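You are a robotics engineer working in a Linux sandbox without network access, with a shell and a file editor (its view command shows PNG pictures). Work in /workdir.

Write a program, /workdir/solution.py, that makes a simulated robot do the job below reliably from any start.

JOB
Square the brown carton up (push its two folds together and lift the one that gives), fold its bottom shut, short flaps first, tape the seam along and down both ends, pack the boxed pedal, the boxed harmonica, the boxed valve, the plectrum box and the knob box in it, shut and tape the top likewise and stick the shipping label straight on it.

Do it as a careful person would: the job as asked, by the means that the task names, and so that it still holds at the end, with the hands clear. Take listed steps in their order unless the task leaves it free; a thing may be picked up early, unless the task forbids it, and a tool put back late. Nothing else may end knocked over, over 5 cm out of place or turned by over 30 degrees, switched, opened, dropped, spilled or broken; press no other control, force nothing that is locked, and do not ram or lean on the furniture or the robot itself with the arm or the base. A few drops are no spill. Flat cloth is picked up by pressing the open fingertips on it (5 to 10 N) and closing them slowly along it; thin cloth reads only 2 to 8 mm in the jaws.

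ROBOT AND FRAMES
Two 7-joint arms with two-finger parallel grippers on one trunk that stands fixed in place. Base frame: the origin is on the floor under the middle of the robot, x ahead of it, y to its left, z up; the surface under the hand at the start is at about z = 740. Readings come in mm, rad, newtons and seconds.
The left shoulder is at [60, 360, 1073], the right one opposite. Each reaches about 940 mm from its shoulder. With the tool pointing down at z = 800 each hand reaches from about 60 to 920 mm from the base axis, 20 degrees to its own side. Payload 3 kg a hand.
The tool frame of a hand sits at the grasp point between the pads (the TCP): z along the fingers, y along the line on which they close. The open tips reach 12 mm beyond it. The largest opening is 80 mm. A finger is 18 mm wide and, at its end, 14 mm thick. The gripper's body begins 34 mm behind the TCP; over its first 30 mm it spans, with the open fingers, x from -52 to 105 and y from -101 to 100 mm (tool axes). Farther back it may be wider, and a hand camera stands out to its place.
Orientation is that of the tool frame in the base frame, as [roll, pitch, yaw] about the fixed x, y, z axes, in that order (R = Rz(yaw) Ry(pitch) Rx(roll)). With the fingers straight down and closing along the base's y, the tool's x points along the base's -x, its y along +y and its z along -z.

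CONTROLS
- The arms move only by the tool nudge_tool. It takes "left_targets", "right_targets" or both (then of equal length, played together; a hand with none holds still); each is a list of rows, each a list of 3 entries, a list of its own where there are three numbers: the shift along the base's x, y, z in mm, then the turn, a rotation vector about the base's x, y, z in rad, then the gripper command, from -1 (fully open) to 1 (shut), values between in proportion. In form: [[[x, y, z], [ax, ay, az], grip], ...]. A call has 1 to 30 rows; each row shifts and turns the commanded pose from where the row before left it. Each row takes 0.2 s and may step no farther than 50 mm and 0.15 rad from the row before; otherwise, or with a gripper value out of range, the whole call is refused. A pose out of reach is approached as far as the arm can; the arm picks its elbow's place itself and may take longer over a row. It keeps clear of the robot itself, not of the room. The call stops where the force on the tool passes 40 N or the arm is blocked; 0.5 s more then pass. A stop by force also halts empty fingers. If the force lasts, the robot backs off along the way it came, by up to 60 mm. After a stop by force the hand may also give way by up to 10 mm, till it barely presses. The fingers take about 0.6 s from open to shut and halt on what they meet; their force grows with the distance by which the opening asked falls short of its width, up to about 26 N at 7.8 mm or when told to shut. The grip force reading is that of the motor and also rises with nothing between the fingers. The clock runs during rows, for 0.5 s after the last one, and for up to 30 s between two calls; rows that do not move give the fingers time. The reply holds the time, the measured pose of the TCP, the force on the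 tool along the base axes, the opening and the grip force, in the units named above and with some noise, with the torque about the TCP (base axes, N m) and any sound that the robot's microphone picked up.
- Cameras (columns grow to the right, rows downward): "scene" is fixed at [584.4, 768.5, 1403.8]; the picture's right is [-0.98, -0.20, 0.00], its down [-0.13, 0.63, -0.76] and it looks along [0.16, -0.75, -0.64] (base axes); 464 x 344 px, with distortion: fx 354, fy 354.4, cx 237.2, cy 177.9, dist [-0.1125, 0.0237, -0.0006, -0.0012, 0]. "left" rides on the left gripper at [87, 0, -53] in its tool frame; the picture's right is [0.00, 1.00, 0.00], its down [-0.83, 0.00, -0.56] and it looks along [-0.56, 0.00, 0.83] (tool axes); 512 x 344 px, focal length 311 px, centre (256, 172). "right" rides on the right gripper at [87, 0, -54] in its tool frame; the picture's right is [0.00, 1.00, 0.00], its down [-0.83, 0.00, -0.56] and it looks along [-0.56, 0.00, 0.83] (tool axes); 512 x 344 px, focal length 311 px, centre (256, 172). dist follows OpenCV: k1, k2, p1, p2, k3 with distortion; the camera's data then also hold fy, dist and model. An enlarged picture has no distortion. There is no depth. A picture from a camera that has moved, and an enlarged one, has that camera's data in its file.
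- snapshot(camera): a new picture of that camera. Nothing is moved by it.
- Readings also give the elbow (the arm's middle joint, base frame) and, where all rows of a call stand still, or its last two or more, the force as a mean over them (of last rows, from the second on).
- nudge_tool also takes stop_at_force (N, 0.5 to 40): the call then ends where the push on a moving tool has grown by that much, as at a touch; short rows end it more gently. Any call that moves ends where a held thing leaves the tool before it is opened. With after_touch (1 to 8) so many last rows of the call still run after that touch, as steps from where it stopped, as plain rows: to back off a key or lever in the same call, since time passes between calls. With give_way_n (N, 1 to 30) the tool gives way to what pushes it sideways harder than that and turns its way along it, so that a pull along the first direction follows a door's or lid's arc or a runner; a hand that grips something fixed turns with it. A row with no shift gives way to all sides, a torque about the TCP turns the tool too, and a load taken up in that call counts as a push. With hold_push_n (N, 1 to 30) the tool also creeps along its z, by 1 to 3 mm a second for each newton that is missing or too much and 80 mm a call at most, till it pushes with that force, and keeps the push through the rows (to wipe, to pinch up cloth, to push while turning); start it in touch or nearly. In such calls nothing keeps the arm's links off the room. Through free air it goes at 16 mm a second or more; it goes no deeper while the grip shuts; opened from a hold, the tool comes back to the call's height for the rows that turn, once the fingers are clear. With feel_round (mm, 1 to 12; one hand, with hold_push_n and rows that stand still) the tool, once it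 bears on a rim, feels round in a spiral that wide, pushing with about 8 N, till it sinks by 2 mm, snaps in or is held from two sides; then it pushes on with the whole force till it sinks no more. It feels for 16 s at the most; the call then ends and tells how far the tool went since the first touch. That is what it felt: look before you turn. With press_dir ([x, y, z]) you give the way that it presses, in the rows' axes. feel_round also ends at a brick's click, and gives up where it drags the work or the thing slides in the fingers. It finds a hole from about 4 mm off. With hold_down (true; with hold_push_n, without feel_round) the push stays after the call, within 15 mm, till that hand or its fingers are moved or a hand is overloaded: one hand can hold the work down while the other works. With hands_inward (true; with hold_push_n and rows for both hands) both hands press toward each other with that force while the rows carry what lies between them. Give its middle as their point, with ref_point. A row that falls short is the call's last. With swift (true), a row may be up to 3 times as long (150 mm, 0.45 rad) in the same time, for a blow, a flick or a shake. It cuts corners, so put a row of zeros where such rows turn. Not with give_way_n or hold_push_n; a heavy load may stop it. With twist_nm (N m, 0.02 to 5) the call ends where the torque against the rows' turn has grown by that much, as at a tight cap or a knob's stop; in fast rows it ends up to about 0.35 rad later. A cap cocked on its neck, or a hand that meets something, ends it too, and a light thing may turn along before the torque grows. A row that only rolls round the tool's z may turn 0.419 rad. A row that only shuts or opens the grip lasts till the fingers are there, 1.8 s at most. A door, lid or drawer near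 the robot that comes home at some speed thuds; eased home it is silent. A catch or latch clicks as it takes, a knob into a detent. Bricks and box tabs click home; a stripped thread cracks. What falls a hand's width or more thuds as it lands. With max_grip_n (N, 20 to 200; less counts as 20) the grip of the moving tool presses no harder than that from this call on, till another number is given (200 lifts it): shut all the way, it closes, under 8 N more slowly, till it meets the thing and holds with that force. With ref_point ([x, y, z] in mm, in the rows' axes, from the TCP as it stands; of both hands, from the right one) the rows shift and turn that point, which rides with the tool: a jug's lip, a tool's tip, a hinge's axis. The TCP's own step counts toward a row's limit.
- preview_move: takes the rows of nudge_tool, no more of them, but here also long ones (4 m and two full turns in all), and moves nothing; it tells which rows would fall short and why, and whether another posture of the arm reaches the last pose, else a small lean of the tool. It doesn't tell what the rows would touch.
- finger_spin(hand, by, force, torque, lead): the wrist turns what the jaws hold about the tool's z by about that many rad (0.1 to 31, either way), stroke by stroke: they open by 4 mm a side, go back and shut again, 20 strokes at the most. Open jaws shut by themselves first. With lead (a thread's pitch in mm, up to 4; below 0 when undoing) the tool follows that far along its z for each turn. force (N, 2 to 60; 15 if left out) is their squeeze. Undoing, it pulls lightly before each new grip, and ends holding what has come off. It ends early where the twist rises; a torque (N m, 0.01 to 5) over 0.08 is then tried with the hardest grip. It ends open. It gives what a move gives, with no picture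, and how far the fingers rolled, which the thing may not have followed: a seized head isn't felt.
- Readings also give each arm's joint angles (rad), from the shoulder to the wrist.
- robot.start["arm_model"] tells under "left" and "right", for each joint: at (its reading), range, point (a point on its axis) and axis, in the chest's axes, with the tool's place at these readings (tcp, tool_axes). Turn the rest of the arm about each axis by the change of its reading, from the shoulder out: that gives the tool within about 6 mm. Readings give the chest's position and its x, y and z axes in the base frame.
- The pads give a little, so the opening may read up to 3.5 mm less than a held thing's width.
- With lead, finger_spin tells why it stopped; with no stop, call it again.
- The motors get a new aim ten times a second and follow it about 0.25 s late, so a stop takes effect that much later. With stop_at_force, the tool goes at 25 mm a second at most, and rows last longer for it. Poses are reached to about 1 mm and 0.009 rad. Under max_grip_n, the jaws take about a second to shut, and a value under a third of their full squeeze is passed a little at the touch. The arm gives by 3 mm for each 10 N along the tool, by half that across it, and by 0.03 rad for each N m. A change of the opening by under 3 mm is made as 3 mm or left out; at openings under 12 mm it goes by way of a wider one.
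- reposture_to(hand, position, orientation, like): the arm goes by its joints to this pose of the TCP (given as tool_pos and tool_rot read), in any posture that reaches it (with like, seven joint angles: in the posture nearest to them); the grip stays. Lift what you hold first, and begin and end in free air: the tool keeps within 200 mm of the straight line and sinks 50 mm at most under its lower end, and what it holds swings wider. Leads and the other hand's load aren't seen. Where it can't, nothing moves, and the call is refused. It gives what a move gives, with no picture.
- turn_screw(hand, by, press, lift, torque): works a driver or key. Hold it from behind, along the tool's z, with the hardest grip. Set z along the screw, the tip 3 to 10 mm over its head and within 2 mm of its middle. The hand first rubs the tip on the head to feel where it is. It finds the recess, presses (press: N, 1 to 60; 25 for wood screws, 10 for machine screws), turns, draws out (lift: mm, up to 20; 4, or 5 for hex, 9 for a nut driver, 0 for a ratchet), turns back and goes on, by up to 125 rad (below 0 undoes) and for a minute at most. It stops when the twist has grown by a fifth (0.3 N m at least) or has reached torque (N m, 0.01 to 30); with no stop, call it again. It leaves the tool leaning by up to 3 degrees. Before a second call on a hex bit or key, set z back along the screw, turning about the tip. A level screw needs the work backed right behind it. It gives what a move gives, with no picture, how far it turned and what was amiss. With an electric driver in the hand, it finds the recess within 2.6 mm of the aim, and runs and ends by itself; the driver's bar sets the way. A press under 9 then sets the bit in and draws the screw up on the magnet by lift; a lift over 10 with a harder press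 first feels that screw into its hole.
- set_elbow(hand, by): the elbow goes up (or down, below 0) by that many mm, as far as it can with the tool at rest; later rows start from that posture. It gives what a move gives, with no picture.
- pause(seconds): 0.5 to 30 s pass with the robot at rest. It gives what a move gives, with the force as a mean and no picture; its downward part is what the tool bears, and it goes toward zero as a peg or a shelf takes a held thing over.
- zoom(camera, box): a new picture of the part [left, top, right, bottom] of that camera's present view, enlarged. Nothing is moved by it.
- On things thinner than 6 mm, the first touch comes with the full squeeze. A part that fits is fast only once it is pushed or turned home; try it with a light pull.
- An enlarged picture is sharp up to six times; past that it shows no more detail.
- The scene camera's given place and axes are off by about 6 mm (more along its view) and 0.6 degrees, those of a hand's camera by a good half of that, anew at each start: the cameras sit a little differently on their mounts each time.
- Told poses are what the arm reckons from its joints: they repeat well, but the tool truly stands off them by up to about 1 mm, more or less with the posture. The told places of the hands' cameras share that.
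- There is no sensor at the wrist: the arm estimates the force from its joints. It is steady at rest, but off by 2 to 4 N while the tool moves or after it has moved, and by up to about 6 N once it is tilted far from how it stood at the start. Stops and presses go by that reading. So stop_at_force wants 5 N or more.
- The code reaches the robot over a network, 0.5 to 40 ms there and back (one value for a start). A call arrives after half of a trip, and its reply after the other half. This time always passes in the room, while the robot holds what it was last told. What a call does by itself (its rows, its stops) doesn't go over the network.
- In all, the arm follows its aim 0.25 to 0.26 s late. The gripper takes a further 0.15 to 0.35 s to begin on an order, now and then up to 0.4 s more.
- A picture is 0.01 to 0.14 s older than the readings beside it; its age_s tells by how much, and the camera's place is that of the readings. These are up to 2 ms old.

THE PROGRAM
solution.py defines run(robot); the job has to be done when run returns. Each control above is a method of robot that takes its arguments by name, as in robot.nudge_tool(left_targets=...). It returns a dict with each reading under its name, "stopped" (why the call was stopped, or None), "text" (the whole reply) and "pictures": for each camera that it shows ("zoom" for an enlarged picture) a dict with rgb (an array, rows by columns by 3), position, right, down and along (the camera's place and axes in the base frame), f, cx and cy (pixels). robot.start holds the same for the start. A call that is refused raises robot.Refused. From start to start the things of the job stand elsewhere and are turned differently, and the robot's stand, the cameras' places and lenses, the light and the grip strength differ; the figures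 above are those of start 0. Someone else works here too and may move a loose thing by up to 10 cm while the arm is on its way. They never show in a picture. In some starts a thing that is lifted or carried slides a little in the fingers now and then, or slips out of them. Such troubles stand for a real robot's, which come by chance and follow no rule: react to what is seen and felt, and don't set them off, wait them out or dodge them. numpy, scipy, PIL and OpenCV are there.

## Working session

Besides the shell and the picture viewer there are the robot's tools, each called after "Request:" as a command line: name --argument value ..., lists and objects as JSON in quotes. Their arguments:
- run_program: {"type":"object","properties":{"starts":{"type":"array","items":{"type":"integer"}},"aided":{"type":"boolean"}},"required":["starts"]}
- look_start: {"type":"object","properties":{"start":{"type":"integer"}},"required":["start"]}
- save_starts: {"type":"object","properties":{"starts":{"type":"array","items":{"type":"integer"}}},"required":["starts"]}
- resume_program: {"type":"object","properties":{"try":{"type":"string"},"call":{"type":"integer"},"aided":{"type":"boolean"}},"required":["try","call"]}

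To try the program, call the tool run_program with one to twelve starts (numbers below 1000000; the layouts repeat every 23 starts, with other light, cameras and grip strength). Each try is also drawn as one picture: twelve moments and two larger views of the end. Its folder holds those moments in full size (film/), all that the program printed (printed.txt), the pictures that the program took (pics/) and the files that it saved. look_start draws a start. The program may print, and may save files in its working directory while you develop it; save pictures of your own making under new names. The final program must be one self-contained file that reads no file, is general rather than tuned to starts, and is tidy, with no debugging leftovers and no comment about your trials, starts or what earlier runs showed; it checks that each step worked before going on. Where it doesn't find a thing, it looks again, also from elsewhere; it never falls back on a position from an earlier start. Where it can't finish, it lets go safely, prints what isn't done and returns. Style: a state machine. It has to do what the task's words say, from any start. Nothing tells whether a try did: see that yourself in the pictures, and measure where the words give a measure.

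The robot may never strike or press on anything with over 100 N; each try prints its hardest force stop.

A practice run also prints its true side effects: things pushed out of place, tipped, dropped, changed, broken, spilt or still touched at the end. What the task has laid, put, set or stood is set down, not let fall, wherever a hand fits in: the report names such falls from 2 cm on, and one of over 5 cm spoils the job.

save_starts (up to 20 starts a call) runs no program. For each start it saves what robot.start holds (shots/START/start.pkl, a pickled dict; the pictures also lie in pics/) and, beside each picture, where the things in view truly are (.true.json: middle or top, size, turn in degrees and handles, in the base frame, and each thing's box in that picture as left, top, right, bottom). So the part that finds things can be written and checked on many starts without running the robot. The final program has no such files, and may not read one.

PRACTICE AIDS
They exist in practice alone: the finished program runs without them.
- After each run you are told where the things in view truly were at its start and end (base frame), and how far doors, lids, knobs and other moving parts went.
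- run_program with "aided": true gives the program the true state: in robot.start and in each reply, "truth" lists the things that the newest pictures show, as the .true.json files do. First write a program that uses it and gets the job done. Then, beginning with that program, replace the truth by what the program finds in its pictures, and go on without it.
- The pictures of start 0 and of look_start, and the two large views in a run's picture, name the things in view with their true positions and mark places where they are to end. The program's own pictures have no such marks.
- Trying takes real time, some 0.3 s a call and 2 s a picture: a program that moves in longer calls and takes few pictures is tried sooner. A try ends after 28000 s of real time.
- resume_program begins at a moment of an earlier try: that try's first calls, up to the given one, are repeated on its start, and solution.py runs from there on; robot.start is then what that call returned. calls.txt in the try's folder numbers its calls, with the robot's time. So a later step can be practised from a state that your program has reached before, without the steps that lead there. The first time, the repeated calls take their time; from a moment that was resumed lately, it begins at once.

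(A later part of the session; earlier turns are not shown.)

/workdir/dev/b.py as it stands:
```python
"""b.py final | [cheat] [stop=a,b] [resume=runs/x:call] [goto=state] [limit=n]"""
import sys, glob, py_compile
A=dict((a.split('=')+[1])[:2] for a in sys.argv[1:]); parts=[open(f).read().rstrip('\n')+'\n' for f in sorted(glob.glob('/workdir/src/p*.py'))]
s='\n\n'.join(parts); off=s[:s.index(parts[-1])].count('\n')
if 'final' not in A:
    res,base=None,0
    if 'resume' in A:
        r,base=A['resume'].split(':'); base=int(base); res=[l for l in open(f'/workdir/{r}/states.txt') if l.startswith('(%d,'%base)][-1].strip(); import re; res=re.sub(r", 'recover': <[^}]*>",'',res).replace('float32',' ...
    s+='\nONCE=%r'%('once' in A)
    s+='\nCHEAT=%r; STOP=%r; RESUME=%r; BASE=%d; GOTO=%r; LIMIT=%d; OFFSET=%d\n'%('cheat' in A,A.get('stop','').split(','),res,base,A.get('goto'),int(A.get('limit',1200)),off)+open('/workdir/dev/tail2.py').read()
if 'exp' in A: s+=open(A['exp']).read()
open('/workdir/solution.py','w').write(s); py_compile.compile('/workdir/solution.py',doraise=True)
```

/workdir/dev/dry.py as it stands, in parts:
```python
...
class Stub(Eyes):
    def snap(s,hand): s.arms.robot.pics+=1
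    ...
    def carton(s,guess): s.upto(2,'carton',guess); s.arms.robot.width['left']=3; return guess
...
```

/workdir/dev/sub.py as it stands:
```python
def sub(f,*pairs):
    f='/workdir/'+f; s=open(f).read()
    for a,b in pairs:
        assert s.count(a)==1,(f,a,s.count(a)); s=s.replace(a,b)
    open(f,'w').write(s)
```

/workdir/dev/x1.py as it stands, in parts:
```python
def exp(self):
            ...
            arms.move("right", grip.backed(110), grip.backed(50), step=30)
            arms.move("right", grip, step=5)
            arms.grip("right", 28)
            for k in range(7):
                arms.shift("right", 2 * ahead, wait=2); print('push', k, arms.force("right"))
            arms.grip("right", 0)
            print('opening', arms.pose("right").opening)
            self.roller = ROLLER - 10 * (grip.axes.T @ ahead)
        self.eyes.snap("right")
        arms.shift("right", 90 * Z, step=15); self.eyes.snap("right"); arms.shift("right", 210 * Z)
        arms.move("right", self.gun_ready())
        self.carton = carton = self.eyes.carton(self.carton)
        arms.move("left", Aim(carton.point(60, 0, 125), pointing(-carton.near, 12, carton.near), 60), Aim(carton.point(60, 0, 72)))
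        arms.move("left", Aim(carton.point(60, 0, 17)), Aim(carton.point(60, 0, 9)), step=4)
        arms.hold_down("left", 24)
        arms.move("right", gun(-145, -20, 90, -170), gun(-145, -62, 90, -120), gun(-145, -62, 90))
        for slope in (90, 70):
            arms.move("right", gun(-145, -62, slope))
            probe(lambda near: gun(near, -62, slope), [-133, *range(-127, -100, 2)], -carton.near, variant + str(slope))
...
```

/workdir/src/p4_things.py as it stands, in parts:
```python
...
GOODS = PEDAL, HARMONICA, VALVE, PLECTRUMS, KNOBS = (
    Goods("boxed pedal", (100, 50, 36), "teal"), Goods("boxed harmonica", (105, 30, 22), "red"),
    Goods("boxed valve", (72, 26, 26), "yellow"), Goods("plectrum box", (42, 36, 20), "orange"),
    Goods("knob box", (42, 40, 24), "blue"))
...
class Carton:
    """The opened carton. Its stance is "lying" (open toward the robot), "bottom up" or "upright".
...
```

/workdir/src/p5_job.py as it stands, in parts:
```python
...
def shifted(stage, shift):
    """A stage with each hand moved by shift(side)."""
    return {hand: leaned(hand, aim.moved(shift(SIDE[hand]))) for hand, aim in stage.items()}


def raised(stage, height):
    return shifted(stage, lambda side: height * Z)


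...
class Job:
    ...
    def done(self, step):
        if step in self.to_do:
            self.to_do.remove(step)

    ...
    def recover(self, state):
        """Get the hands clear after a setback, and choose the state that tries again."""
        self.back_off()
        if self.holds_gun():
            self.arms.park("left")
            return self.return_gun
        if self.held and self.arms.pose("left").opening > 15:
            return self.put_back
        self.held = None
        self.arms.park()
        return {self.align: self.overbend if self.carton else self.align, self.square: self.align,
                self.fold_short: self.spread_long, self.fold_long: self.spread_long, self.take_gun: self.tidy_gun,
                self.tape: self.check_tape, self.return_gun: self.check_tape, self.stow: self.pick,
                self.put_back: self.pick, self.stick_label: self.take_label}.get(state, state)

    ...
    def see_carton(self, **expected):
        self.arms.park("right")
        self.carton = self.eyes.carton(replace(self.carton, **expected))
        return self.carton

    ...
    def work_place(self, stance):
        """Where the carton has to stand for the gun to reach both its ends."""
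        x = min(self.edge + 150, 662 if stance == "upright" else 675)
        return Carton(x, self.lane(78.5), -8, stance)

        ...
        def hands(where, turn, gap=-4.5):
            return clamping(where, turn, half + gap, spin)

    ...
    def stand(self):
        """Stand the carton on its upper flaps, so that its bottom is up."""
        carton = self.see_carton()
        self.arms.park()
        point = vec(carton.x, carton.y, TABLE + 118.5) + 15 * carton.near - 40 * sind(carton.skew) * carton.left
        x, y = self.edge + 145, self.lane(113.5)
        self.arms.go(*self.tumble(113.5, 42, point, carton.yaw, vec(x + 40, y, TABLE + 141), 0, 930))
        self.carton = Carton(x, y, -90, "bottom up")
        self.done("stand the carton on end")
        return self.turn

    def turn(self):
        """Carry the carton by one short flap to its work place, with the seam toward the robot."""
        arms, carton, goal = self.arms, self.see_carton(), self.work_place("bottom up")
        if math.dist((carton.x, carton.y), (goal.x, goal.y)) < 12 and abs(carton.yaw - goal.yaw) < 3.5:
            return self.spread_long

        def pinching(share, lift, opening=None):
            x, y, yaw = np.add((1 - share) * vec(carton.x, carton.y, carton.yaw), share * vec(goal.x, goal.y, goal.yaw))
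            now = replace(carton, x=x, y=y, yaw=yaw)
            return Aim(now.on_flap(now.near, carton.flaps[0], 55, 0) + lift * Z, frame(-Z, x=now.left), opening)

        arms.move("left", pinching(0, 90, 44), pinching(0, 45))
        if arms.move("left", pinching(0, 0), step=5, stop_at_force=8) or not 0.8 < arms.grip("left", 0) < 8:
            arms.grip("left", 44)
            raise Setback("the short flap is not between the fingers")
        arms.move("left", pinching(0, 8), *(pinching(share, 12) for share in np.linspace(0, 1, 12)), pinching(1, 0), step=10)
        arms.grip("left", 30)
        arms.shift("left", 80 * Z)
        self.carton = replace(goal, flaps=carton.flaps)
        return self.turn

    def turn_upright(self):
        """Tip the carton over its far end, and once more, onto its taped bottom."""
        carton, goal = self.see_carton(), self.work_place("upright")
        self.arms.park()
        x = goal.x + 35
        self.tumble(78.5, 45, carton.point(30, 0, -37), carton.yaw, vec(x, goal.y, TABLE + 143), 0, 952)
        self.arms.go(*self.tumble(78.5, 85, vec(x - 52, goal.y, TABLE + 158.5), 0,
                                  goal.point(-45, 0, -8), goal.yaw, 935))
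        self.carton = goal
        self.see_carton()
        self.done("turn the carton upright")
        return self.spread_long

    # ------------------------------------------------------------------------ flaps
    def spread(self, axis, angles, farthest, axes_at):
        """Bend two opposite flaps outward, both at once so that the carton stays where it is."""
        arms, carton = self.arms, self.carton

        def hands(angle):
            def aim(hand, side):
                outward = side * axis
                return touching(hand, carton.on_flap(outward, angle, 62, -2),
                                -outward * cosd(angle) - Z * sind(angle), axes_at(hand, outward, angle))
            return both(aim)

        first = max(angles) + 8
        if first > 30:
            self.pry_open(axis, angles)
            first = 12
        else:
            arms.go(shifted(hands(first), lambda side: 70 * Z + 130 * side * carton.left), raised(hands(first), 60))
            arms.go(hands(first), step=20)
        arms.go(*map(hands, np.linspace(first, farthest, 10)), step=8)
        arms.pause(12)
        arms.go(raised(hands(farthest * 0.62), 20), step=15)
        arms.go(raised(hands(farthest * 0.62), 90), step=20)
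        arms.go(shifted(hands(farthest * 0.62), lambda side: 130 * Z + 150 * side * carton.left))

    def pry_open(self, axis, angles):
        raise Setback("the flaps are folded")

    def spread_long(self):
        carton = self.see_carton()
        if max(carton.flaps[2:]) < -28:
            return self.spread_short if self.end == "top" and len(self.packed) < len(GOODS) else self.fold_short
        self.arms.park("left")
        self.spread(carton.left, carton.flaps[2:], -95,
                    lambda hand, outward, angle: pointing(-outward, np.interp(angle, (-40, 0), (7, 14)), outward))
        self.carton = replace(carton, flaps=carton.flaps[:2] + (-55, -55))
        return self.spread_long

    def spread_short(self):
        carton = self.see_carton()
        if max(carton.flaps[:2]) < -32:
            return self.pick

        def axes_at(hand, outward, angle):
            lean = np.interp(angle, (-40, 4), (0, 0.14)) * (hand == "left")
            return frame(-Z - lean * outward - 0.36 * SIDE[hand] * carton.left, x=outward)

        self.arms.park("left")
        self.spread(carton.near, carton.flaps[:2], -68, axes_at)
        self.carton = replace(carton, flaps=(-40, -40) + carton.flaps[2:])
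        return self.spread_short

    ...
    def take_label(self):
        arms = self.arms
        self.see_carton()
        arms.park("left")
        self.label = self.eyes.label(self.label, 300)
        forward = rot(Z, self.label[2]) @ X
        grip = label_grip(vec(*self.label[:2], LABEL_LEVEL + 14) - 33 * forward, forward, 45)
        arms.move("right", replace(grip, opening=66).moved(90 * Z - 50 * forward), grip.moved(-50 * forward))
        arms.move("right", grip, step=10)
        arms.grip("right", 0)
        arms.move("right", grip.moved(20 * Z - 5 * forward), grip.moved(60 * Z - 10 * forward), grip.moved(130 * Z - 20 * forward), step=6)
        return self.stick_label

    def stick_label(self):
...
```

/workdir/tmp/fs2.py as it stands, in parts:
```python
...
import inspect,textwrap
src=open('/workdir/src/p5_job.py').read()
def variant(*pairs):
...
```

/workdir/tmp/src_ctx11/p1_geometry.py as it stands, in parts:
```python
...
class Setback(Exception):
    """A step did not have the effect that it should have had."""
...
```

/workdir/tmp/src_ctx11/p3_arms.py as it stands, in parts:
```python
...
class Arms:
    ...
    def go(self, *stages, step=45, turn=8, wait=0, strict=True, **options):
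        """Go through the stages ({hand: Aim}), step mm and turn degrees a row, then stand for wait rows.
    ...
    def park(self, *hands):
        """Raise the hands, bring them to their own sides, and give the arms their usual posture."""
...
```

```bash
cd /workdir; for r in 2 3 5 11 17 20 22; do grep "take_label\|stick_label" runs/068_start$r/trace.txt | awk '{for(i=1;i<=NF;i++) if($i ~ /^o[0-9-]/) printf "%s/%s ", $i, $(i+1)}END{print ""}'; done; for r in runs/068_start*; do echo $r $(grep -A2 "turn_upright" $r/log.txt | tail -1) ; done; grep -h "o-\?0\.[0-9] " runs/068_start2/trace.txt | grep -v label | grep -o " o-\?0\.[0-9] " | sort | uniq -c
```

```text
o80.1/g0 o79.8/g0 o79.8/g0 o66.0/g0 o66.0/g0 o0.6/g31 o0.3/g29 o80.1/g0 o0.3/g29 o0.3/g29 o0.3/g28 o0.6/g30 o13.5/g0 o13.5/g0 o13.5/g0 o80.1/g0 o80.1/g0 o80.1/g0 
o80.1/g0 o79.8/g0 o79.8/g0 o65.8/g0 o65.8/g0 o0.3/g33 o0.3/g33 o80.1/g0 o0.3/g33 o0.3/g33 o0.3/g33 o0.3/g33 o14.3/g0 o14.3/g0 o14.3/g0 o79.5/g0 
o80.0/g0 o79.9/g0 o79.9/g0 o65.9/g0 o65.9/g0 o0.4/g44 o0.4/g44 o80.0/g0 o0.4/g44 o0.4/g44 o0.4/g44 o0.4/g44 o14.4/g0 o14.4/g0 o14.4/g0 o80.0/g0 
o80.0/g0 o80.0/g0 o80.0/g0 o65.9/g0 o65.9/g0 o0.4/g23 o0.4/g23 o80.0/g0 o0.4/g23 o0.4/g23 o0.4/g22 o0.4/g23 o14.5/g0 o14.5/g0 o14.5/g0 o80.0/g0 
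o80.1/g0 o79.8/g0 o79.8/g0 o66.0/g0 o66.0/g0 o0.3/g40 o0.3/g40 o80.1/g0 o0.3/g40 o0.3/g40 o0.3/g40 o0.3/g40 o14.4/g0 o14.4/g0 o14.4/g0 o80.1/g0 o80.1/g0 
o80.0/g0 o80.0/g0 o80.0/g0 o66.0/g0 o66.0/g0 o0.8/g40 o0.0/g39 o80.0/g0 o0.0/g38 o0.0/g39 o0.0/g39 o0.8/g40 o14.0/g1 o13.8/g0 o13.8/g0 o80.0/g0 o80.0/g0 o80.0/g0 
o80.1/g0 o79.8/g0 o79.8/g0 o65.8/g0 o65.8/g0 o0.5/g35 o0.3/g35 o80.1/g0 o0.3/g35 o0.3/g35 o0.3/g35 o0.5/g35 o14.6/g0 o14.3/g0 o14.3/g0 o80.1/g0 o80.1/g0 
runs/068_start11 see carton 663,-16,-6.8,-0.3,0.4,0.7,1.1,1.2 err 4.1,-0.2,-0.8,-0.3,0.4,-0.6,0.8,1.2 #311 x2
runs/068_start15 see carton 658,-16,-7.0,0.6,-0.6,0.7,0.4,1.6 #315 x2
runs/068_start16
runs/068_start17 see carton 660,-18,-7.8,0.1,-0.3,0.2,1.7,0.9 #325 x2
runs/068_start18 see carton 660,-17,-6.9,-0.6,-0.2,0.4,0.4,1.7 #300 x2
runs/068_start2 see carton 661,-24,-7.4,1.0,-0.4,0.3,1.0,1.2 err 2.7,-0.4,-0.4,1.0,-0.4,-0.1,0.3,1.2 #326 x2
runs/068_start20 see carton 661,-26,-7.5,-0.2,0.4,0.5,1.2,0.8 #300 x2
runs/068_start22 see carton 660,-18,-7.2,-0.2,-0.2,0.2,1.3,1.5 err 2.6,-1.5,-0.2,-0.3,-0.2,-0.7,0.9,1.5 #343 x2
runs/068_start3 see carton 661,-18,-7.1,2.9,-0.0,-0.3,-0.5,0.8 err 2.9,-1.9,-0.1,2.9,-0.0,-0.8,-1.0,0.8 #343 x2
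runs/068_start5 see carton 659,-16,-7.9,1.5,-0.6,0.6,0.5,1.3 #317 x2
runs/068_start8 see carton 662,-19,-7.4,0.6,-0.9,0.4,-0.7,1.4 err 3.2,-2.9,-0.4,0.6,-0.9,-0.1,-1.1,1.4 #296 x2
runs/068_start9
    141  o0.0 
```

```bash
cd /workdir; python3 - <<'E'
exec(open('dev/sub.py').read())
sub('src/p5_job.py',
("""        if first > 30:
            self.pry_open(axis, angles)
            first = 12
        else:
            arms.go(shifted(hands(first), lambda side: 70 * Z + 130 * side * carton.left), raised(hands(first), 60))
            arms.go(hands(first), step=20)
""","""        arms.go(shifted(hands(first), lambda side: 70 * Z + 130 * side * carton.left), raised(hands(first), 60))
        arms.go(hands(first), step=20)
"""),
("""    def pry_open(self, axis, angles):
        raise Setback("the flaps are folded")

""",""),
("""            return self.spread_short if self.end == "top" and len(self.packed) < len(GOODS) else self.fold_short
        self.arms.park("left")
""","""            return self.spread_short if self.end == "top" and len(self.packed) < len(GOODS) else self.fold_short
        if max(carton.flaps[2:]) > 25:      # they are being folded, and no longer let the fingers in
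            return self.fold_long
        self.arms.park("left")
"""),
("""        if max(carton.flaps[:2]) < -32:
            return self.pick
""","""        if max(carton.flaps[:2]) < -32:
            return self.pick
        if max(carton.flaps[:2]) > 25:
            raise Setback("the short flaps do not let the fingers in")
"""),
("""        arms, carton, goal = self.arms, self.see_carton(), self.work_place("bottom up")
        if math.dist((carton.x, carton.y), (goal.x, goal.y)) < 12 and abs(carton.yaw - goal.yaw) < 3.5:
            return self.spread_long
""","""        arms, carton, goal = self.arms, self.see_carton(), self.work_place(self.carton.stance)
        if self.end == "top":
            self.done("turn the carton upright")
        if math.dist((carton.x, carton.y), (goal.x, goal.y)) < 12 and abs(carton.yaw - goal.yaw) < 3.5:
            return self.spread_long
"""),
("""        self.carton = goal
        self.see_carton()
        self.done("turn the carton upright")
        return self.spread_long
""","""        self.carton = goal
        return self.turn
"""),
("""        self.carton = Carton(x, y, -90, "bottom up")
        self.done("stand the carton on end")
""","""        self.carton = Carton(x, y, -90, "bottom up")
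"""),
("""        if self.end == "top":
            self.done("turn the carton upright")
""","""        self.done("turn the carton upright" if self.end == "top" else "stand the carton on end")
"""),
("self.put_back: self.pick, self.stick_label: self.take_label}.get(state, state)","""self.put_back: self.pick, self.take_label: self.press_label, self.stick_label: self.press_label,
                self.press_label: self.take_label}.get(state, state)"""),
("""step=6)
        return self.stick_label""","""step=6)
        self.eyes.snap("right")
        return self.stick_label"""))
E
python3 dev/dry.py 0 13 & python3 dev/dry.py 16 21 > tmp/o2.txt; wait; cat tmp/o2.txt
```

```text
== 0 edge 560 calls 444 pics 102 t 1151 rep 10 flat [715. -30.   0.] align align shift[-12.   4.   0.] -3,10 -17,10 15,10 -2,-12 -2,33 
    overbend overbend:277 l [514.  41. 865.] err 0/0 SW 435 j7 0.00
    overbend overbend:282 left-table 2
    tape tape:586 hands 17 wrist/body
    tape tape:594 r [396.  24. 940.] err 0/0 SW 308 j5 0.00
    return_gun return_gun:621 r [ 500. -420. 1080.] err 78/21 SW 458 j5 0.00
== 13 edge 560 calls 442 pics 102 t 1155 rep 8 flat [715. -68.   0.] align align shift[20. 24.  0.] -3,10 -17,10 15,10 -2,-12 -2,33 
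    overbend overbend:277 l [521. -22. 835.] err 0/0 SW 451 j7 0.00
    overbend overbend:282 left-table 2
    tidy_gun grasp_gun:500 right-label feeder 3
    tidy_gun grasp_gun:502 right-handle 3
    fold_long fold_long:467 hands 41 housing/housing
    take_gun grasp_gun:500 right-label feeder 2
    tape tape:586 hands 17 wrist/body
    pick pick:657 left-Lbench 10
    stow stow:711 left-Lbench 10
== 16 edge 510 calls 429 pics 101 t 1124 rep 9 flat [ 655. -117.    0.] align align -3,10 -17,10 15,10 -2,-12 -2,33 
    overbend overbend:277 l [454. -46. 865.] err 0/0 SW 447 j7 0.00
    tape tape:586 hands 17 wrist/body
    return_gun return_gun:621 r [ 500. -420. 1080.] err 78/21 SW 458 j5 0.00
    take_label take_label:752 r [ 645. -574.  837.] err 0/0 SW 523 j5 0.01
    take_label take_label:752 right-Rbench 12
== 21 edge 510 calls 428 pics 101 t 1126 rep 8 flat [ 665. -124.    0.] align align -3,10 -17,10 15,10 -2,-12 -2,33 
    overbend overbend:277 l [475. -90. 820.] err 0/0 SW 467 j7 0.00
    overbend overbend:282 left-table 2
    tape tape:586 hands 17 wrist/body
    take_label take_label:752 right-Rbench 12
```

```bash
cd /workdir; python3 dev/b.py limit=1000
```

```text
(no output)
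```

Request:
run_program --starts '[23,24,27,29,30,33,35,36,37,39,42,44]' --aided true

```text
start 23: the program ran to its end; ended at 1573 s after 719 calls; force stops 0; side effects: none; picture: runs/069_start23/film.png
truly, at the start (base frame, mm): brown carton middle [740.0, 44.0, 742.0], turned -88.0 degrees; boxed pedal middle [875.0, 295.0, 764.0], turned -90.0 degrees; brown carton inside top [695.0, 42.0, 818.0], turned -88.0 degrees; boxed harmonica middle [795.0, 295.0, 757.0], turned -90.0 degrees; boxed valve middle [725.0, 295.0, 759.0], turned -90.0 degrees; plectrum box middle [655.0, 337.0, 756.0], turned -90.0 degrees; knob box middle [655.0, 253.0, 758.0], turned -90.0 degrees; shipping label middle [774.0, -450.0, 815.0], turned -90.0 degrees; brown carton back bottom flap middle [657.0, -109.0, 751.0], turned to 0.0 degrees (shut 90.0, open 0.0); goods board middle [765.0, 295.0, 744.0], turned -90.0 degrees; kitchen scale tare button middle [844.0, 595.0, 899.0], slid to -0.0 (shut 0.0, open 2.0); brown carton back wall middle [745.0, -106.0, 751.0], turned to 178.0 degrees (shut 90.0, open 0.0); red tape gun middle [770.0, -290.0, 769.0], turned 0.0 degrees; brown carton left bottom flap middle [654.0, 76.0, 748.0], turned to 0.0 degrees (shut 90.0, open 0.0); brown carton front bottom flap middle [651.0, 40.0, 742.0], turned to 0.0 degrees (shut 90.0, open 0.0); brown carton left wall middle [739.0, 79.0, 748.0], turned to 2.0 degrees (shut 90.0, open 0.0)
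truly, at the end (base frame, mm): brown carton middle [654.0, -92.0, 792.0], turned 174.0 degrees; shipping label middle [671.0, 18.0, 845.0], turned -96.0 degrees; cress seedling middle [550.0, -670.0, 913.0], turned 80.0 degrees; moisture meter middle [219.0, -668.0, 873.0], turned 170.0 degrees; label feeder middle [800.0, -450.0, 777.0], turned -90.0 degrees; red tape gun middle [758.0, -285.0, 769.0], turned -1.0 degrees; goods board middle [765.0, 295.0, 744.0], turned -90.0 degrees
truly, parts that move: brown carton back bottom flap turns from 90 (shut) to 0 (open) degrees: 0 at the start, -92.3 to 90.4 on the way, 90 at the end; kitchen scale tare button slides from 0 (shut) to 2 (open) mm: -0 at the start, -0 to -0 on the way, -0 at the end; brown carton back wall turns from 90 (shut) to 0 (open) degrees: 178 at the start, 45 to 178 on the way, 88.8 at the end; brown carton left bottom flap turns from 90 (shut) to 0 (open) degrees: 0 at the start, -0.3 to 151.1 on the way, 89.7 at the end; brown carton front bottom flap turns from 90 (shut) to 0 (open) degrees: 0 at the start, -94.5 to 90.3 on the way, 90 at the end; brown carton left wall turns from 90 (shut) to 0 (open) degrees: 2 at the start, 2 to 135 on the way, 91.2 at the end; brown carton left top flap turns from 90 (shut) to 0 (open) degrees: 0 at the start, -70.5 to 141.2 on the way, 90 at the end; brown carton back top flap turns from 90 (shut) to 0 (open) degrees: 0 at the start, -92.6 to 90.4 on the way, 90.3 at the end
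pick: the plectrum box has been moved
tape: it found no way there; nothing moved
The carton is packed, taped and labelled.

start 24: the program ran to its end; ended at 1535 s after 694 calls; force stops 0; side effects: none; picture: runs/069_start24/film.png
truly, at the start (base frame, mm): brown carton middle [715.0, 24.0, 742.0], turned -79.0 degrees; boxed pedal middle [586.0, 286.0, 764.0], turned 84.0 degrees; brown carton inside top [671.0, 15.0, 818.0], turned -79.0 degrees; boxed harmonica middle [666.0, 279.0, 757.0], turned 84.0 degrees; boxed valve middle [736.0, 272.0, 759.0], turned 84.0 degrees; plectrum box middle [801.0, 223.0, 756.0], turned 84.0 degrees; knob box middle [809.0, 307.0, 758.0], turned 84.0 degrees; shipping label middle [743.0, -506.0, 815.0], turned -74.0 degrees; brown carton back bottom flap middle [655.0, -140.0, 751.0], turned to 0.0 degrees (shut 90.0, open 0.0); brown carton back wall middle [742.0, -124.0, 751.0], turned to 178.0 degrees (shut 90.0, open 0.0); brown carton back top flap middle [829.0, -108.0, 751.0], turned to 0.0 degrees (shut 90.0, open 0.0); goods board middle [696.0, 276.0, 744.0], turned 84.0 degrees; red tape gun middle [701.0, -331.0, 769.0], turned 0.0 degrees; brown carton front bottom flap middle [627.0, 7.0, 742.0], turned to 0.0 degrees (shut 90.0, open 0.0); brown carton left bottom flap middle [625.0, 43.0, 748.0], turned to 0.0 degrees (shut 90.0, open 0.0); brown carton left wall middle [708.0, 58.0, 748.0], turned to 2.0 degrees (shut 90.0, open 0.0)
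truly, at the end (base frame, mm): brown carton middle [652.0, -102.0, 792.0], turned 175.0 degrees; shipping label middle [661.0, 12.0, 845.0], turned -95.0 degrees; red tape gun middle [707.0, -332.0, 769.0], turned 0.0 degrees; label feeder middle [766.0, -499.0, 777.0], turned -74.0 degrees; goods board middle [696.0, 276.0, 744.0], turned 84.0 degrees
truly, parts that move: brown carton back bottom flap turns from 90 (shut) to 0 (open) degrees: 0 at the start, -93.5 to 90.3 on the way, 90 at the end; brown carton back wall turns from 90 (shut) to 0 (open) degrees: 178 at the start, 45 to 178 on the way, 88.2 at the end; brown carton back top flap turns from 90 (shut) to 0 (open) degrees: 0 at the start, -93 to 90.4 on the way, 90.3 at the end; brown carton front bottom flap turns from 90 (shut) to 0 (open) degrees: 0 at the start, -93.4 to 90.3 on the way, 90 at the end; brown carton left bottom flap turns from 90 (shut) to 0 (open) degrees: 0 at the start, -0.2 to 147.8 on the way, 89.7 at the end; brown carton left wall turns from 90 (shut) to 0 (open) degrees: 2 at the start, 2 to 135 on the way, 91.8 at the end; kitchen scale tare button slides from 0 (shut) to 2 (open) mm: -0 at the start, -0 to -0 on the way, -0 at the end; brown carton left top flap turns from 90 (shut) to 0 (open) degrees: 0 at the start, -70.5 to 143.1 on the way, 89.9 at the end
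The carton is packed, taped and labelled.

start 27: the program ran to its end; ended at 2128 s after 1002 calls; force stops 3, the hardest at 40 N; side effects: none; picture: runs/069_start27/film.png
truly, at the start (base frame, mm): brown carton middle [722.0, 151.0, 742.0], turned -97.0 degrees; boxed pedal middle [809.0, 396.0, 764.0], turned -88.0 degrees; brown carton inside top [678.0, 157.0, 818.0], turned -97.0 degrees; boxed harmonica middle [729.0, 393.0, 757.0], turned -88.0 degrees; boxed valve middle [659.0, 391.0, 759.0], turned -88.0 degrees; plectrum box middle [588.0, 430.0, 756.0], turned -88.0 degrees; knob box middle [591.0, 346.0, 758.0], turned -88.0 degrees; shipping label middle [667.0, -343.0, 815.0], turned -102.0 degrees; brown carton back bottom flap middle [616.0, 14.0, 751.0], turned to 0.0 degrees (shut 90.0, open 0.0); brown carton right bottom flap middle [615.0, -22.0, 744.0], turned to -0.0 degrees (shut 90.0, open 0.0); brown carton left bottom flap middle [642.0, 197.0, 748.0], turned to 0.0 degrees (shut 90.0, open 0.0); goods board middle [699.0, 392.0, 744.0], turned -88.0 degrees; brown carton front bottom flap middle [634.0, 162.0, 742.0], turned to 0.0 degrees (shut 90.0, open 0.0); brown carton back wall middle [704.0, 3.0, 751.0], turned to 178.0 degrees (shut 90.0, open 0.0); brown carton left wall middle [727.0, 186.0, 748.0], turned to 2.0 degrees (shut 90.0, open 0.0)
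truly, at the end (base frame, mm): brown carton middle [653.0, -36.0, 792.0], turned 174.0 degrees; shipping label middle [664.0, 78.0, 845.0], turned -96.0 degrees; cress seedling middle [500.0, -570.0, 913.0], turned 80.0 degrees; label feeder middle [693.0, -348.0, 777.0], turned -102.0 degrees; heated propagator warmth selector middle [700.0, -671.0, 894.0], turned to 0.0 degrees (shut 0.0, open 150.0); goods board middle [699.0, 392.0, 744.0], turned -88.0 degrees; heated propagator lamp switch middle [780.0, -664.0, 885.0], turned to -0.0 degrees (shut 0.0, open 48.0); heated propagator middle [620.0, -810.0, 1069.0], turned 180.0 degrees; brown carton back top flap middle [667.0, 79.0, 843.0], turned to 90.3 degrees (shut 90.0, open 0.0)
truly, parts that move: brown carton back bottom flap turns from 90 (shut) to 0 (open) degrees: 0 at the start, -93.1 to 90.5 on the way, 90 at the end; brown carton right bottom flap turns from 90 (shut) to 0 (open) degrees: -0 at the start, -0 to 146.2 on the way, 89.7 at the end; brown carton left bottom flap turns from 90 (shut) to 0 (open) degrees: 0 at the start, 0 to 151.3 on the way, 89.7 at the end; brown carton front bottom flap turns from 90 (shut) to 0 (open) degrees: 0 at the start, -94.3 to 90.5 on the way, 90 at the end; brown carton back wall turns from 90 (shut) to 0 (open) degrees: 178 at the start, 45 to 178 on the way, 89.5 at the end; brown carton left wall turns from 90 (shut) to 0 (open) degrees: 2 at the start, 2 to 135 on the way, 90.5 at the end; kitchen scale tare button slides from 0 (shut) to 2 (open) mm: -0 at the start, -0 to -0 on the way, -0 at the end; brown carton back top flap turns from 90 (shut) to 0 (open) degrees: 0 at the start, -93.6 to 90.4 on the way, 90.3 at the end
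tidy_gun: stopped in row 4 (right hand): the held thing left the tool; the commanded pose is now the measured one
tape: stopped in row 12 (left hand): the force on the tool passed its limit at 40 N (the readings are from after the stop); the commanded pose is now the measured one
tape: the right hand did not get to its aim
tape: stopped in row 12 (left hand): the force on the tool passed its limit at 40 N (the readings are from after the stop); the commanded pose is now the measured one
stow: stopped in row 1 (left hand): the held thing left the tool; the commanded pose is now the measured one
tape: the right hand did not get to its aim
press_label: stopped in row 12 (left hand): the force on the tool passed its limit at 40 N (the readings are from after the stop); the commanded pose is now the measured one
stopped for development

start 29: the program ran to its end; ended at 1530 s after 703 calls; force stops 0; side effects: none; picture: runs/069_start29/film.png
truly, at the start (base frame, mm): brown carton middle [669.0, 11.0, 742.0], turned -89.0 degrees; boxed pedal middle [645.0, 253.0, 764.0], turned 89.0 degrees; brown carton inside top [624.0, 10.0, 818.0], turned -89.0 degrees; boxed harmonica middle [725.0, 251.0, 757.0], turned 89.0 degrees; boxed valve middle [795.0, 249.0, 759.0], turned 89.0 degrees; plectrum box middle [864.0, 205.0, 756.0], turned 89.0 degrees; knob box middle [866.0, 289.0, 758.0], turned 89.0 degrees; shipping label middle [779.0, -499.0, 815.0], turned -107.0 degrees; brown carton back bottom flap middle [584.0, -141.0, 751.0], turned to 0.0 degrees (shut 90.0, open 0.0); brown carton back wall middle [672.0, -138.0, 751.0], turned to 178.0 degrees (shut 90.0, open 0.0); goods board middle [755.0, 250.0, 744.0], turned 89.0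 degrees; kitchen scale tare button middle [794.0, 545.0, 899.0], slid to -0.0 (shut 0.0, open 2.0); red tape gun middle [682.0, -344.0, 769.0], turned 2.0 degrees; brown carton front bottom flap middle [580.0, 9.0, 742.0], turned to 0.0 degrees (shut 90.0, open 0.0); brown carton left bottom flap middle [583.0, 44.0, 748.0], turned to 0.0 degrees (shut 90.0, open 0.0); brown carton back top flap middle [761.0, -136.0, 751.0], turned to 0.0 degrees (shut 90.0, open 0.0)
truly, at the end (base frame, mm): brown carton middle [655.0, -104.0, 792.0], turned 175.0 degrees; shipping label middle [663.0, 6.0, 845.0], turned -95.0 degrees; red tape gun middle [679.0, -342.0, 769.0], turned 2.0 degrees; label feeder middle [803.0, -506.0, 777.0], turned -107.0 degrees
truly, parts that move: brown carton back bottom flap turns from 90 (shut) to 0 (open) degrees: 0 at the start, -93.9 to 90.4 on the way, 90 at the end; brown carton back wall turns from 90 (shut) to 0 (open) degrees: 178 at the start, 45 to 178 on the way, 88.4 at the end; kitchen scale tare button slides from 0 (shut) to 2 (open) mm: -0 at the start, -0 to -0 on the way, -0 at the end; brown carton front bottom flap turns from 90 (shut) to 0 (open) degrees: 0 at the start, -93.8 to 90.4 on the way, 90 at the end; brown carton left bottom flap turns from 90 (shut) to 0 (open) degrees: 0 at the start, -0.2 to 151.8 on the way, 89.7 at the end; brown carton back top flap turns from 90 (shut) to 0 (open) degrees: 0 at the start, -93.5 to 90.3 on the way, 90.3 at the end; brown carton left wall turns from 90 (shut) to 0 (open) degrees: 2 at the start, 2 to 135 on the way, 91.6 at the end; brown carton left top flap turns from 90 (shut) to 0 (open) degrees: 0 at the start, -71.1 to 144.9 on the way, 90 at the end
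The carton is packed, taped and labelled.

start 30: the program ran to its end; ended at 906 s after 438 calls; force stops 0; side effects: none; picture: runs/069_start30/film.png
truly, at the start (base frame, mm): brown carton middle [693.0, 1.0, 742.0], turned -73.0 degrees; boxed pedal middle [836.0, 237.0, 764.0], turned -94.0 degrees; brown carton inside top [650.0, -12.0, 818.0], turned -73.0 degrees; boxed harmonica middle [756.0, 242.0, 757.0], turned -94.0 degrees; boxed valve middle [686.0, 247.0, 759.0], turned -94.0 degrees; plectrum box middle [619.0, 293.0, 756.0], turned -94.0 degrees; knob box middle [614.0, 209.0, 758.0], turned -94.0 degrees; shipping label middle [719.0, -514.0, 815.0], turned -81.0 degrees; brown carton back bottom flap middle [653.0, -169.0, 751.0], turned to 0.0 degrees (shut 90.0, open 0.0); brown carton back wall middle [737.0, -142.0, 751.0], turned to 178.0 degrees (shut 90.0, open 0.0); brown carton front bottom flap middle [608.0, -26.0, 742.0], turned to 0.0 degrees (shut 90.0, open 0.0); goods board middle [726.0, 244.0, 744.0], turned -94.0 degrees; brown carton left bottom flap middle [601.0, 9.0, 748.0], turned to 0.0 degrees (shut 90.0, open 0.0); red tape gun middle [691.0, -341.0, 769.0], turned 8.0 degrees; brown carton left wall middle [682.0, 34.0, 748.0], turned to 2.0 degrees (shut 90.0, open 0.0); brown carton back top flap middle [822.0, -116.0, 751.0], turned to 0.0 degrees (shut 90.0, open 0.0)
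truly, at the end (base frame, mm): brown carton middle [667.0, -123.0, 866.0], turned -3.0 degrees; boxed pedal middle [836.0, 237.0, 764.0], turned -94.0 degrees; boxed harmonica middle [756.0, 242.0, 757.0], turned -94.0 degrees; boxed valve middle [686.0, 247.0, 759.0], turned -94.0 degrees; shipping label middle [719.0, -514.0, 815.0], turned -81.0 degrees; cress seedling middle [500.0, -720.0, 913.0], turned 80.0 degrees; brown carton front bottom flap middle [669.0, -93.0, 940.0], turned to 52.4 degrees (shut 90.0, open 0.0); label feeder middle [745.0, -510.0, 777.0], turned -81.0 degrees; red tape gun middle [685.0, -266.0, 767.0], turned 33.0 degrees; brown carton left bottom flap middle [600.0, -43.0, 912.0], turned to 91.3 degrees (shut 90.0, open 0.0); brown carton left wall middle [562.0, -40.0, 866.0], turned to 88.4 degrees (shut 90.0, open 0.0); goods board middle [726.0, 244.0, 744.0], turned -94.0 degrees
truly, parts that move: brown carton back bottom flap turns from 90 (shut) to 0 (open) degrees: 0 at the start, -93.9 to 90.4 on the way, 52 at the end; brown carton back wall turns from 90 (shut) to 0 (open) degrees: 178 at the start, 45 to 178 on the way, 91.6 at the end; brown carton front bottom flap turns from 90 (shut) to 0 (open) degrees: 0 at the start, -92.9 to 90.4 on the way, 52.4 at the end; brown carton left bottom flap turns from 90 (shut) to 0 (open) degrees: 0 at the start, 0 to 151 on the way, 91.3 at the end; brown carton left wall turns from 90 (shut) to 0 (open) degrees: 2 at the start, 2 to 135 on the way, 88.4 at the end; brown carton back top flap turns from 90 (shut) to 0 (open) degrees: 0 at the start, -2.5 to 1.4 on the way, 0.7 at the end; brown carton left top flap turns from 90 (shut) to 0 (open) degrees: 0 at the start, 0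 to 0 on the way, 0 at the end; brown carton front top flap turns from 90 (shut) to 0 (open) degrees: 0 at the start, -1.3 to 2.4 on the way, 0.5 at the end
tape: the roller does not meet the carton
tape: stopped in row 20 (right hand): the held thing left the tool; the commanded pose is now the measured one
tidy_gun: the tape gun is not to be seen lying on the table
tidy_gun: the tape gun is not to be seen lying on the table
tidy_gun: the tape gun is not to be seen lying on the table
tidy_gun: the tape gun is not to be seen lying on the table
tidy_gun: the tape gun is not to be seen lying on the table
tidy_gun: the tape gun is not to be seen lying on the table
tidy_gun: the tape gun is not to be seen lying on the table
Not done: tape the bottom, turn the carton upright, pack the boxed pedal, pack the boxed harmonica, pack the boxed valve, pack the plectrum box, pack the knob box, fold the top, tape the top, stick the label on, put the tape gun back

start 33: the program ran to its end; ended at 1574 s after 704 calls; force stops 0; side effects: none; picture: runs/069_start33/film.png
truly, at the start (base frame, mm): brown carton middle [655.0, 58.0, 742.0], turned -83.0 degrees; boxed pedal middle [629.0, 279.0, 764.0], turned 103.0 degrees; brown carton inside top [611.0, 52.0, 818.0], turned -83.0 degrees; boxed harmonica middle [707.0, 296.0, 757.0], turned 103.0 degrees; boxed valve middle [775.0, 312.0, 759.0], turned 103.0 degrees; plectrum box middle [853.0, 286.0, 756.0], turned 103.0 degrees; knob box middle [834.0, 368.0, 758.0], turned 103.0 degrees; shipping label middle [688.0, -456.0, 815.0], turned -96.0 degrees; brown carton back bottom flap middle [586.0, -102.0, 751.0], turned to 0.0 degrees (shut 90.0, open 0.0); brown carton back wall middle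 [674.0, -91.0, 751.0], turned to 178.0 degrees (shut 90.0, open 0.0); goods board middle [736.0, 303.0, 744.0], turned 103.0 degrees; red tape gun middle [681.0, -283.0, 769.0], turned 0.0 degrees; brown carton front bottom flap middle [567.0, 46.0, 742.0], turned to 0.0 degrees (shut 90.0, open 0.0); brown carton left bottom flap middle [567.0, 82.0, 748.0], turned to 0.0 degrees (shut 90.0, open 0.0); brown carton left wall middle [651.0, 92.0, 748.0], turned to 2.0 degrees (shut 90.0, open 0.0); brown carton back top flap middle [762.0, -80.0, 751.0], turned to 0.0 degrees (shut 90.0, open 0.0)
truly, at the end (base frame, mm): brown carton middle [650.0, -90.0, 792.0], turned 175.0 degrees; shipping label middle [659.0, 24.0, 845.0], turned -95.0 degrees; cress seedling middle [500.0, -670.0, 913.0], turned 80.0 degrees; label feeder middle [714.0, -459.0, 777.0], turned -96.0 degrees; red tape gun middle [675.0, -285.0, 769.0], turned -1.0 degrees; moisture meter middle [169.0, -668.0, 873.0], turned 170.0 degrees; goods board middle [736.0, 303.0, 744.0], turned 103.0 degrees
truly, parts that move: brown carton back bottom flap turns from 90 (shut) to 0 (open) degrees: 0 at the start, -93.7 to 90.3 on the way, 90 at the end; brown carton back wall turns from 90 (shut) to 0 (open) degrees: 178 at the start, 45 to 178 on the way, 88.2 at the end; brown carton front bottom flap turns from 90 (shut) to 0 (open) degrees: 0 at the start, -94.3 to 90.3 on the way, 90 at the end; brown carton left bottom flap turns from 90 (shut) to 0 (open) degrees: 0 at the start, 0 to 148 on the way, 89.7 at the end; brown carton left wall turns from 90 (shut) to 0 (open) degrees: 2 at the start, 2 to 135 on the way, 91.8 at the end; brown carton back top flap turns from 90 (shut) to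 0 (open) degrees: 0 at the start, -93.7 to 90.3 on the way, 90.2 at the end; brown carton left top flap turns from 90 (shut) to 0 (open) degrees: 0 at the start, -71.2 to 144 on the way, 89.9 at the end; brown carton front top flap turns from 90 (shut) to 0 (open) degrees: 0 at the start, -94.3 to 90.3 on the way, 90.2 at the end
The carton is packed, taped and labelled.

start 35: the program ran to its end; ended at 1631 s after 740 calls; force stops 0; side effects: none; picture: runs/069_start35/film.png
truly, at the start (base frame, mm): brown carton middle [703.0, -59.0, 742.0], turned -114.0 degrees; boxed pedal middle [820.0, 224.0, 764.0], turned -90.0 degrees; brown carton inside top [662.0, -41.0, 818.0], turned -114.0 degrees; boxed harmonica middle [740.0, 224.0, 757.0], turned -90.0 degrees; boxed valve middle [670.0, 223.0, 759.0], turned -90.0 degrees; plectrum box middle [600.0, 265.0, 756.0], turned -90.0 degrees; knob box middle [600.0, 181.0, 758.0], turned -90.0 degrees; shipping label middle [724.0, -541.0, 815.0], turned -104.0 degrees; goods board middle [710.0, 224.0, 744.0], turned -90.0 degrees; kitchen scale tare button middle [794.0, 495.0, 899.0], slid to -0.0 (shut 0.0, open 2.0); brown carton right bottom flap middle [550.0, -194.0, 744.0], turned to -0.0 degrees (shut 90.0, open 0.0); brown carton back bottom flap middle [561.0, -161.0, 751.0], turned to 0.0 degrees (shut 90.0, open 0.0); brown carton right wall middle [628.0, -229.0, 744.0], turned to 2.0 degrees (shut 90.0, open 0.0); brown carton back wall middle [642.0, -196.0, 751.0], turned to 178.0 degrees (shut 90.0, open 0.0); brown carton right top flap middle [706.0, -263.0, 744.0], turned to -0.0 degrees (shut 90.0, open 0.0); brown carton back top flap middle [723.0, -232.0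, 751.0], turned to 0.0 degrees (shut 90.0, open 0.0)
truly, at the end (base frame, mm): brown carton middle [664.0, -181.0, 792.0], turned -176.0 degrees; shipping label middle [653.0, -69.0, 845.0], turned -85.0 degrees; red tape gun middle [690.0, -381.0, 769.0], turned 1.0 degrees; brown carton front top flap middle [662.0, -143.0, 843.0], turned to 90.2 degrees (shut 90.0, open 0.0); brown carton right top flap middle [588.0, -110.0, 839.0], turned to 90.8 degrees (shut 90.0, open 0.0); label feeder middle [748.0, -547.0, 777.0], turned -104.0 degrees; brown carton right wall middle [550.0, -111.0, 792.0], turned to 91.6 degrees (shut 90.0, open 0.0); goods board middle [710.0, 224.0, 744.0], turned -90.0 degrees
truly, parts that move: kitchen scale tare button slides from 0 (shut) to 2 (open) mm: -0 at the start, -0 to -0 on the way, -0 at the end; brown carton right bottom flap turns from 90 (shut) to 0 (open) degrees: -0 at the start, -0 to 141.9 on the way, 89.7 at the end; brown carton back bottom flap turns from 90 (shut) to 0 (open) degrees: 0 at the start, -93 to 90.3 on the way, 90 at the end; brown carton right wall turns from 90 (shut) to 0 (open) degrees: 2 at the start, 2 to 135 on the way, 91.6 at the end; brown carton back wall turns from 90 (shut) to 0 (open) degrees: 178 at the start, 45 to 178 on the way, 88.4 at the end; brown carton right top flap turns from 90 (shut) to 0 (open) degrees: -0 at the start, -69.5 to 149.9 on the way, 90.8 at the end; brown carton back top flap turns from 90 (shut) to 0 (open) degrees: 0 at the start, -93.9 to 90.4 on the way, 90.2 at the end; brown carton left bottom flap turns from 90 (shut) to 0 (open) degrees: 0 at the start, -0.2 to 151 on the way, 89.7 at the end
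The carton is packed, taped and labelled.

start 36: the program ran to its end; ended at 1619 s after 728 calls; force stops 0; side effects: none; picture: runs/069_start36/film.png
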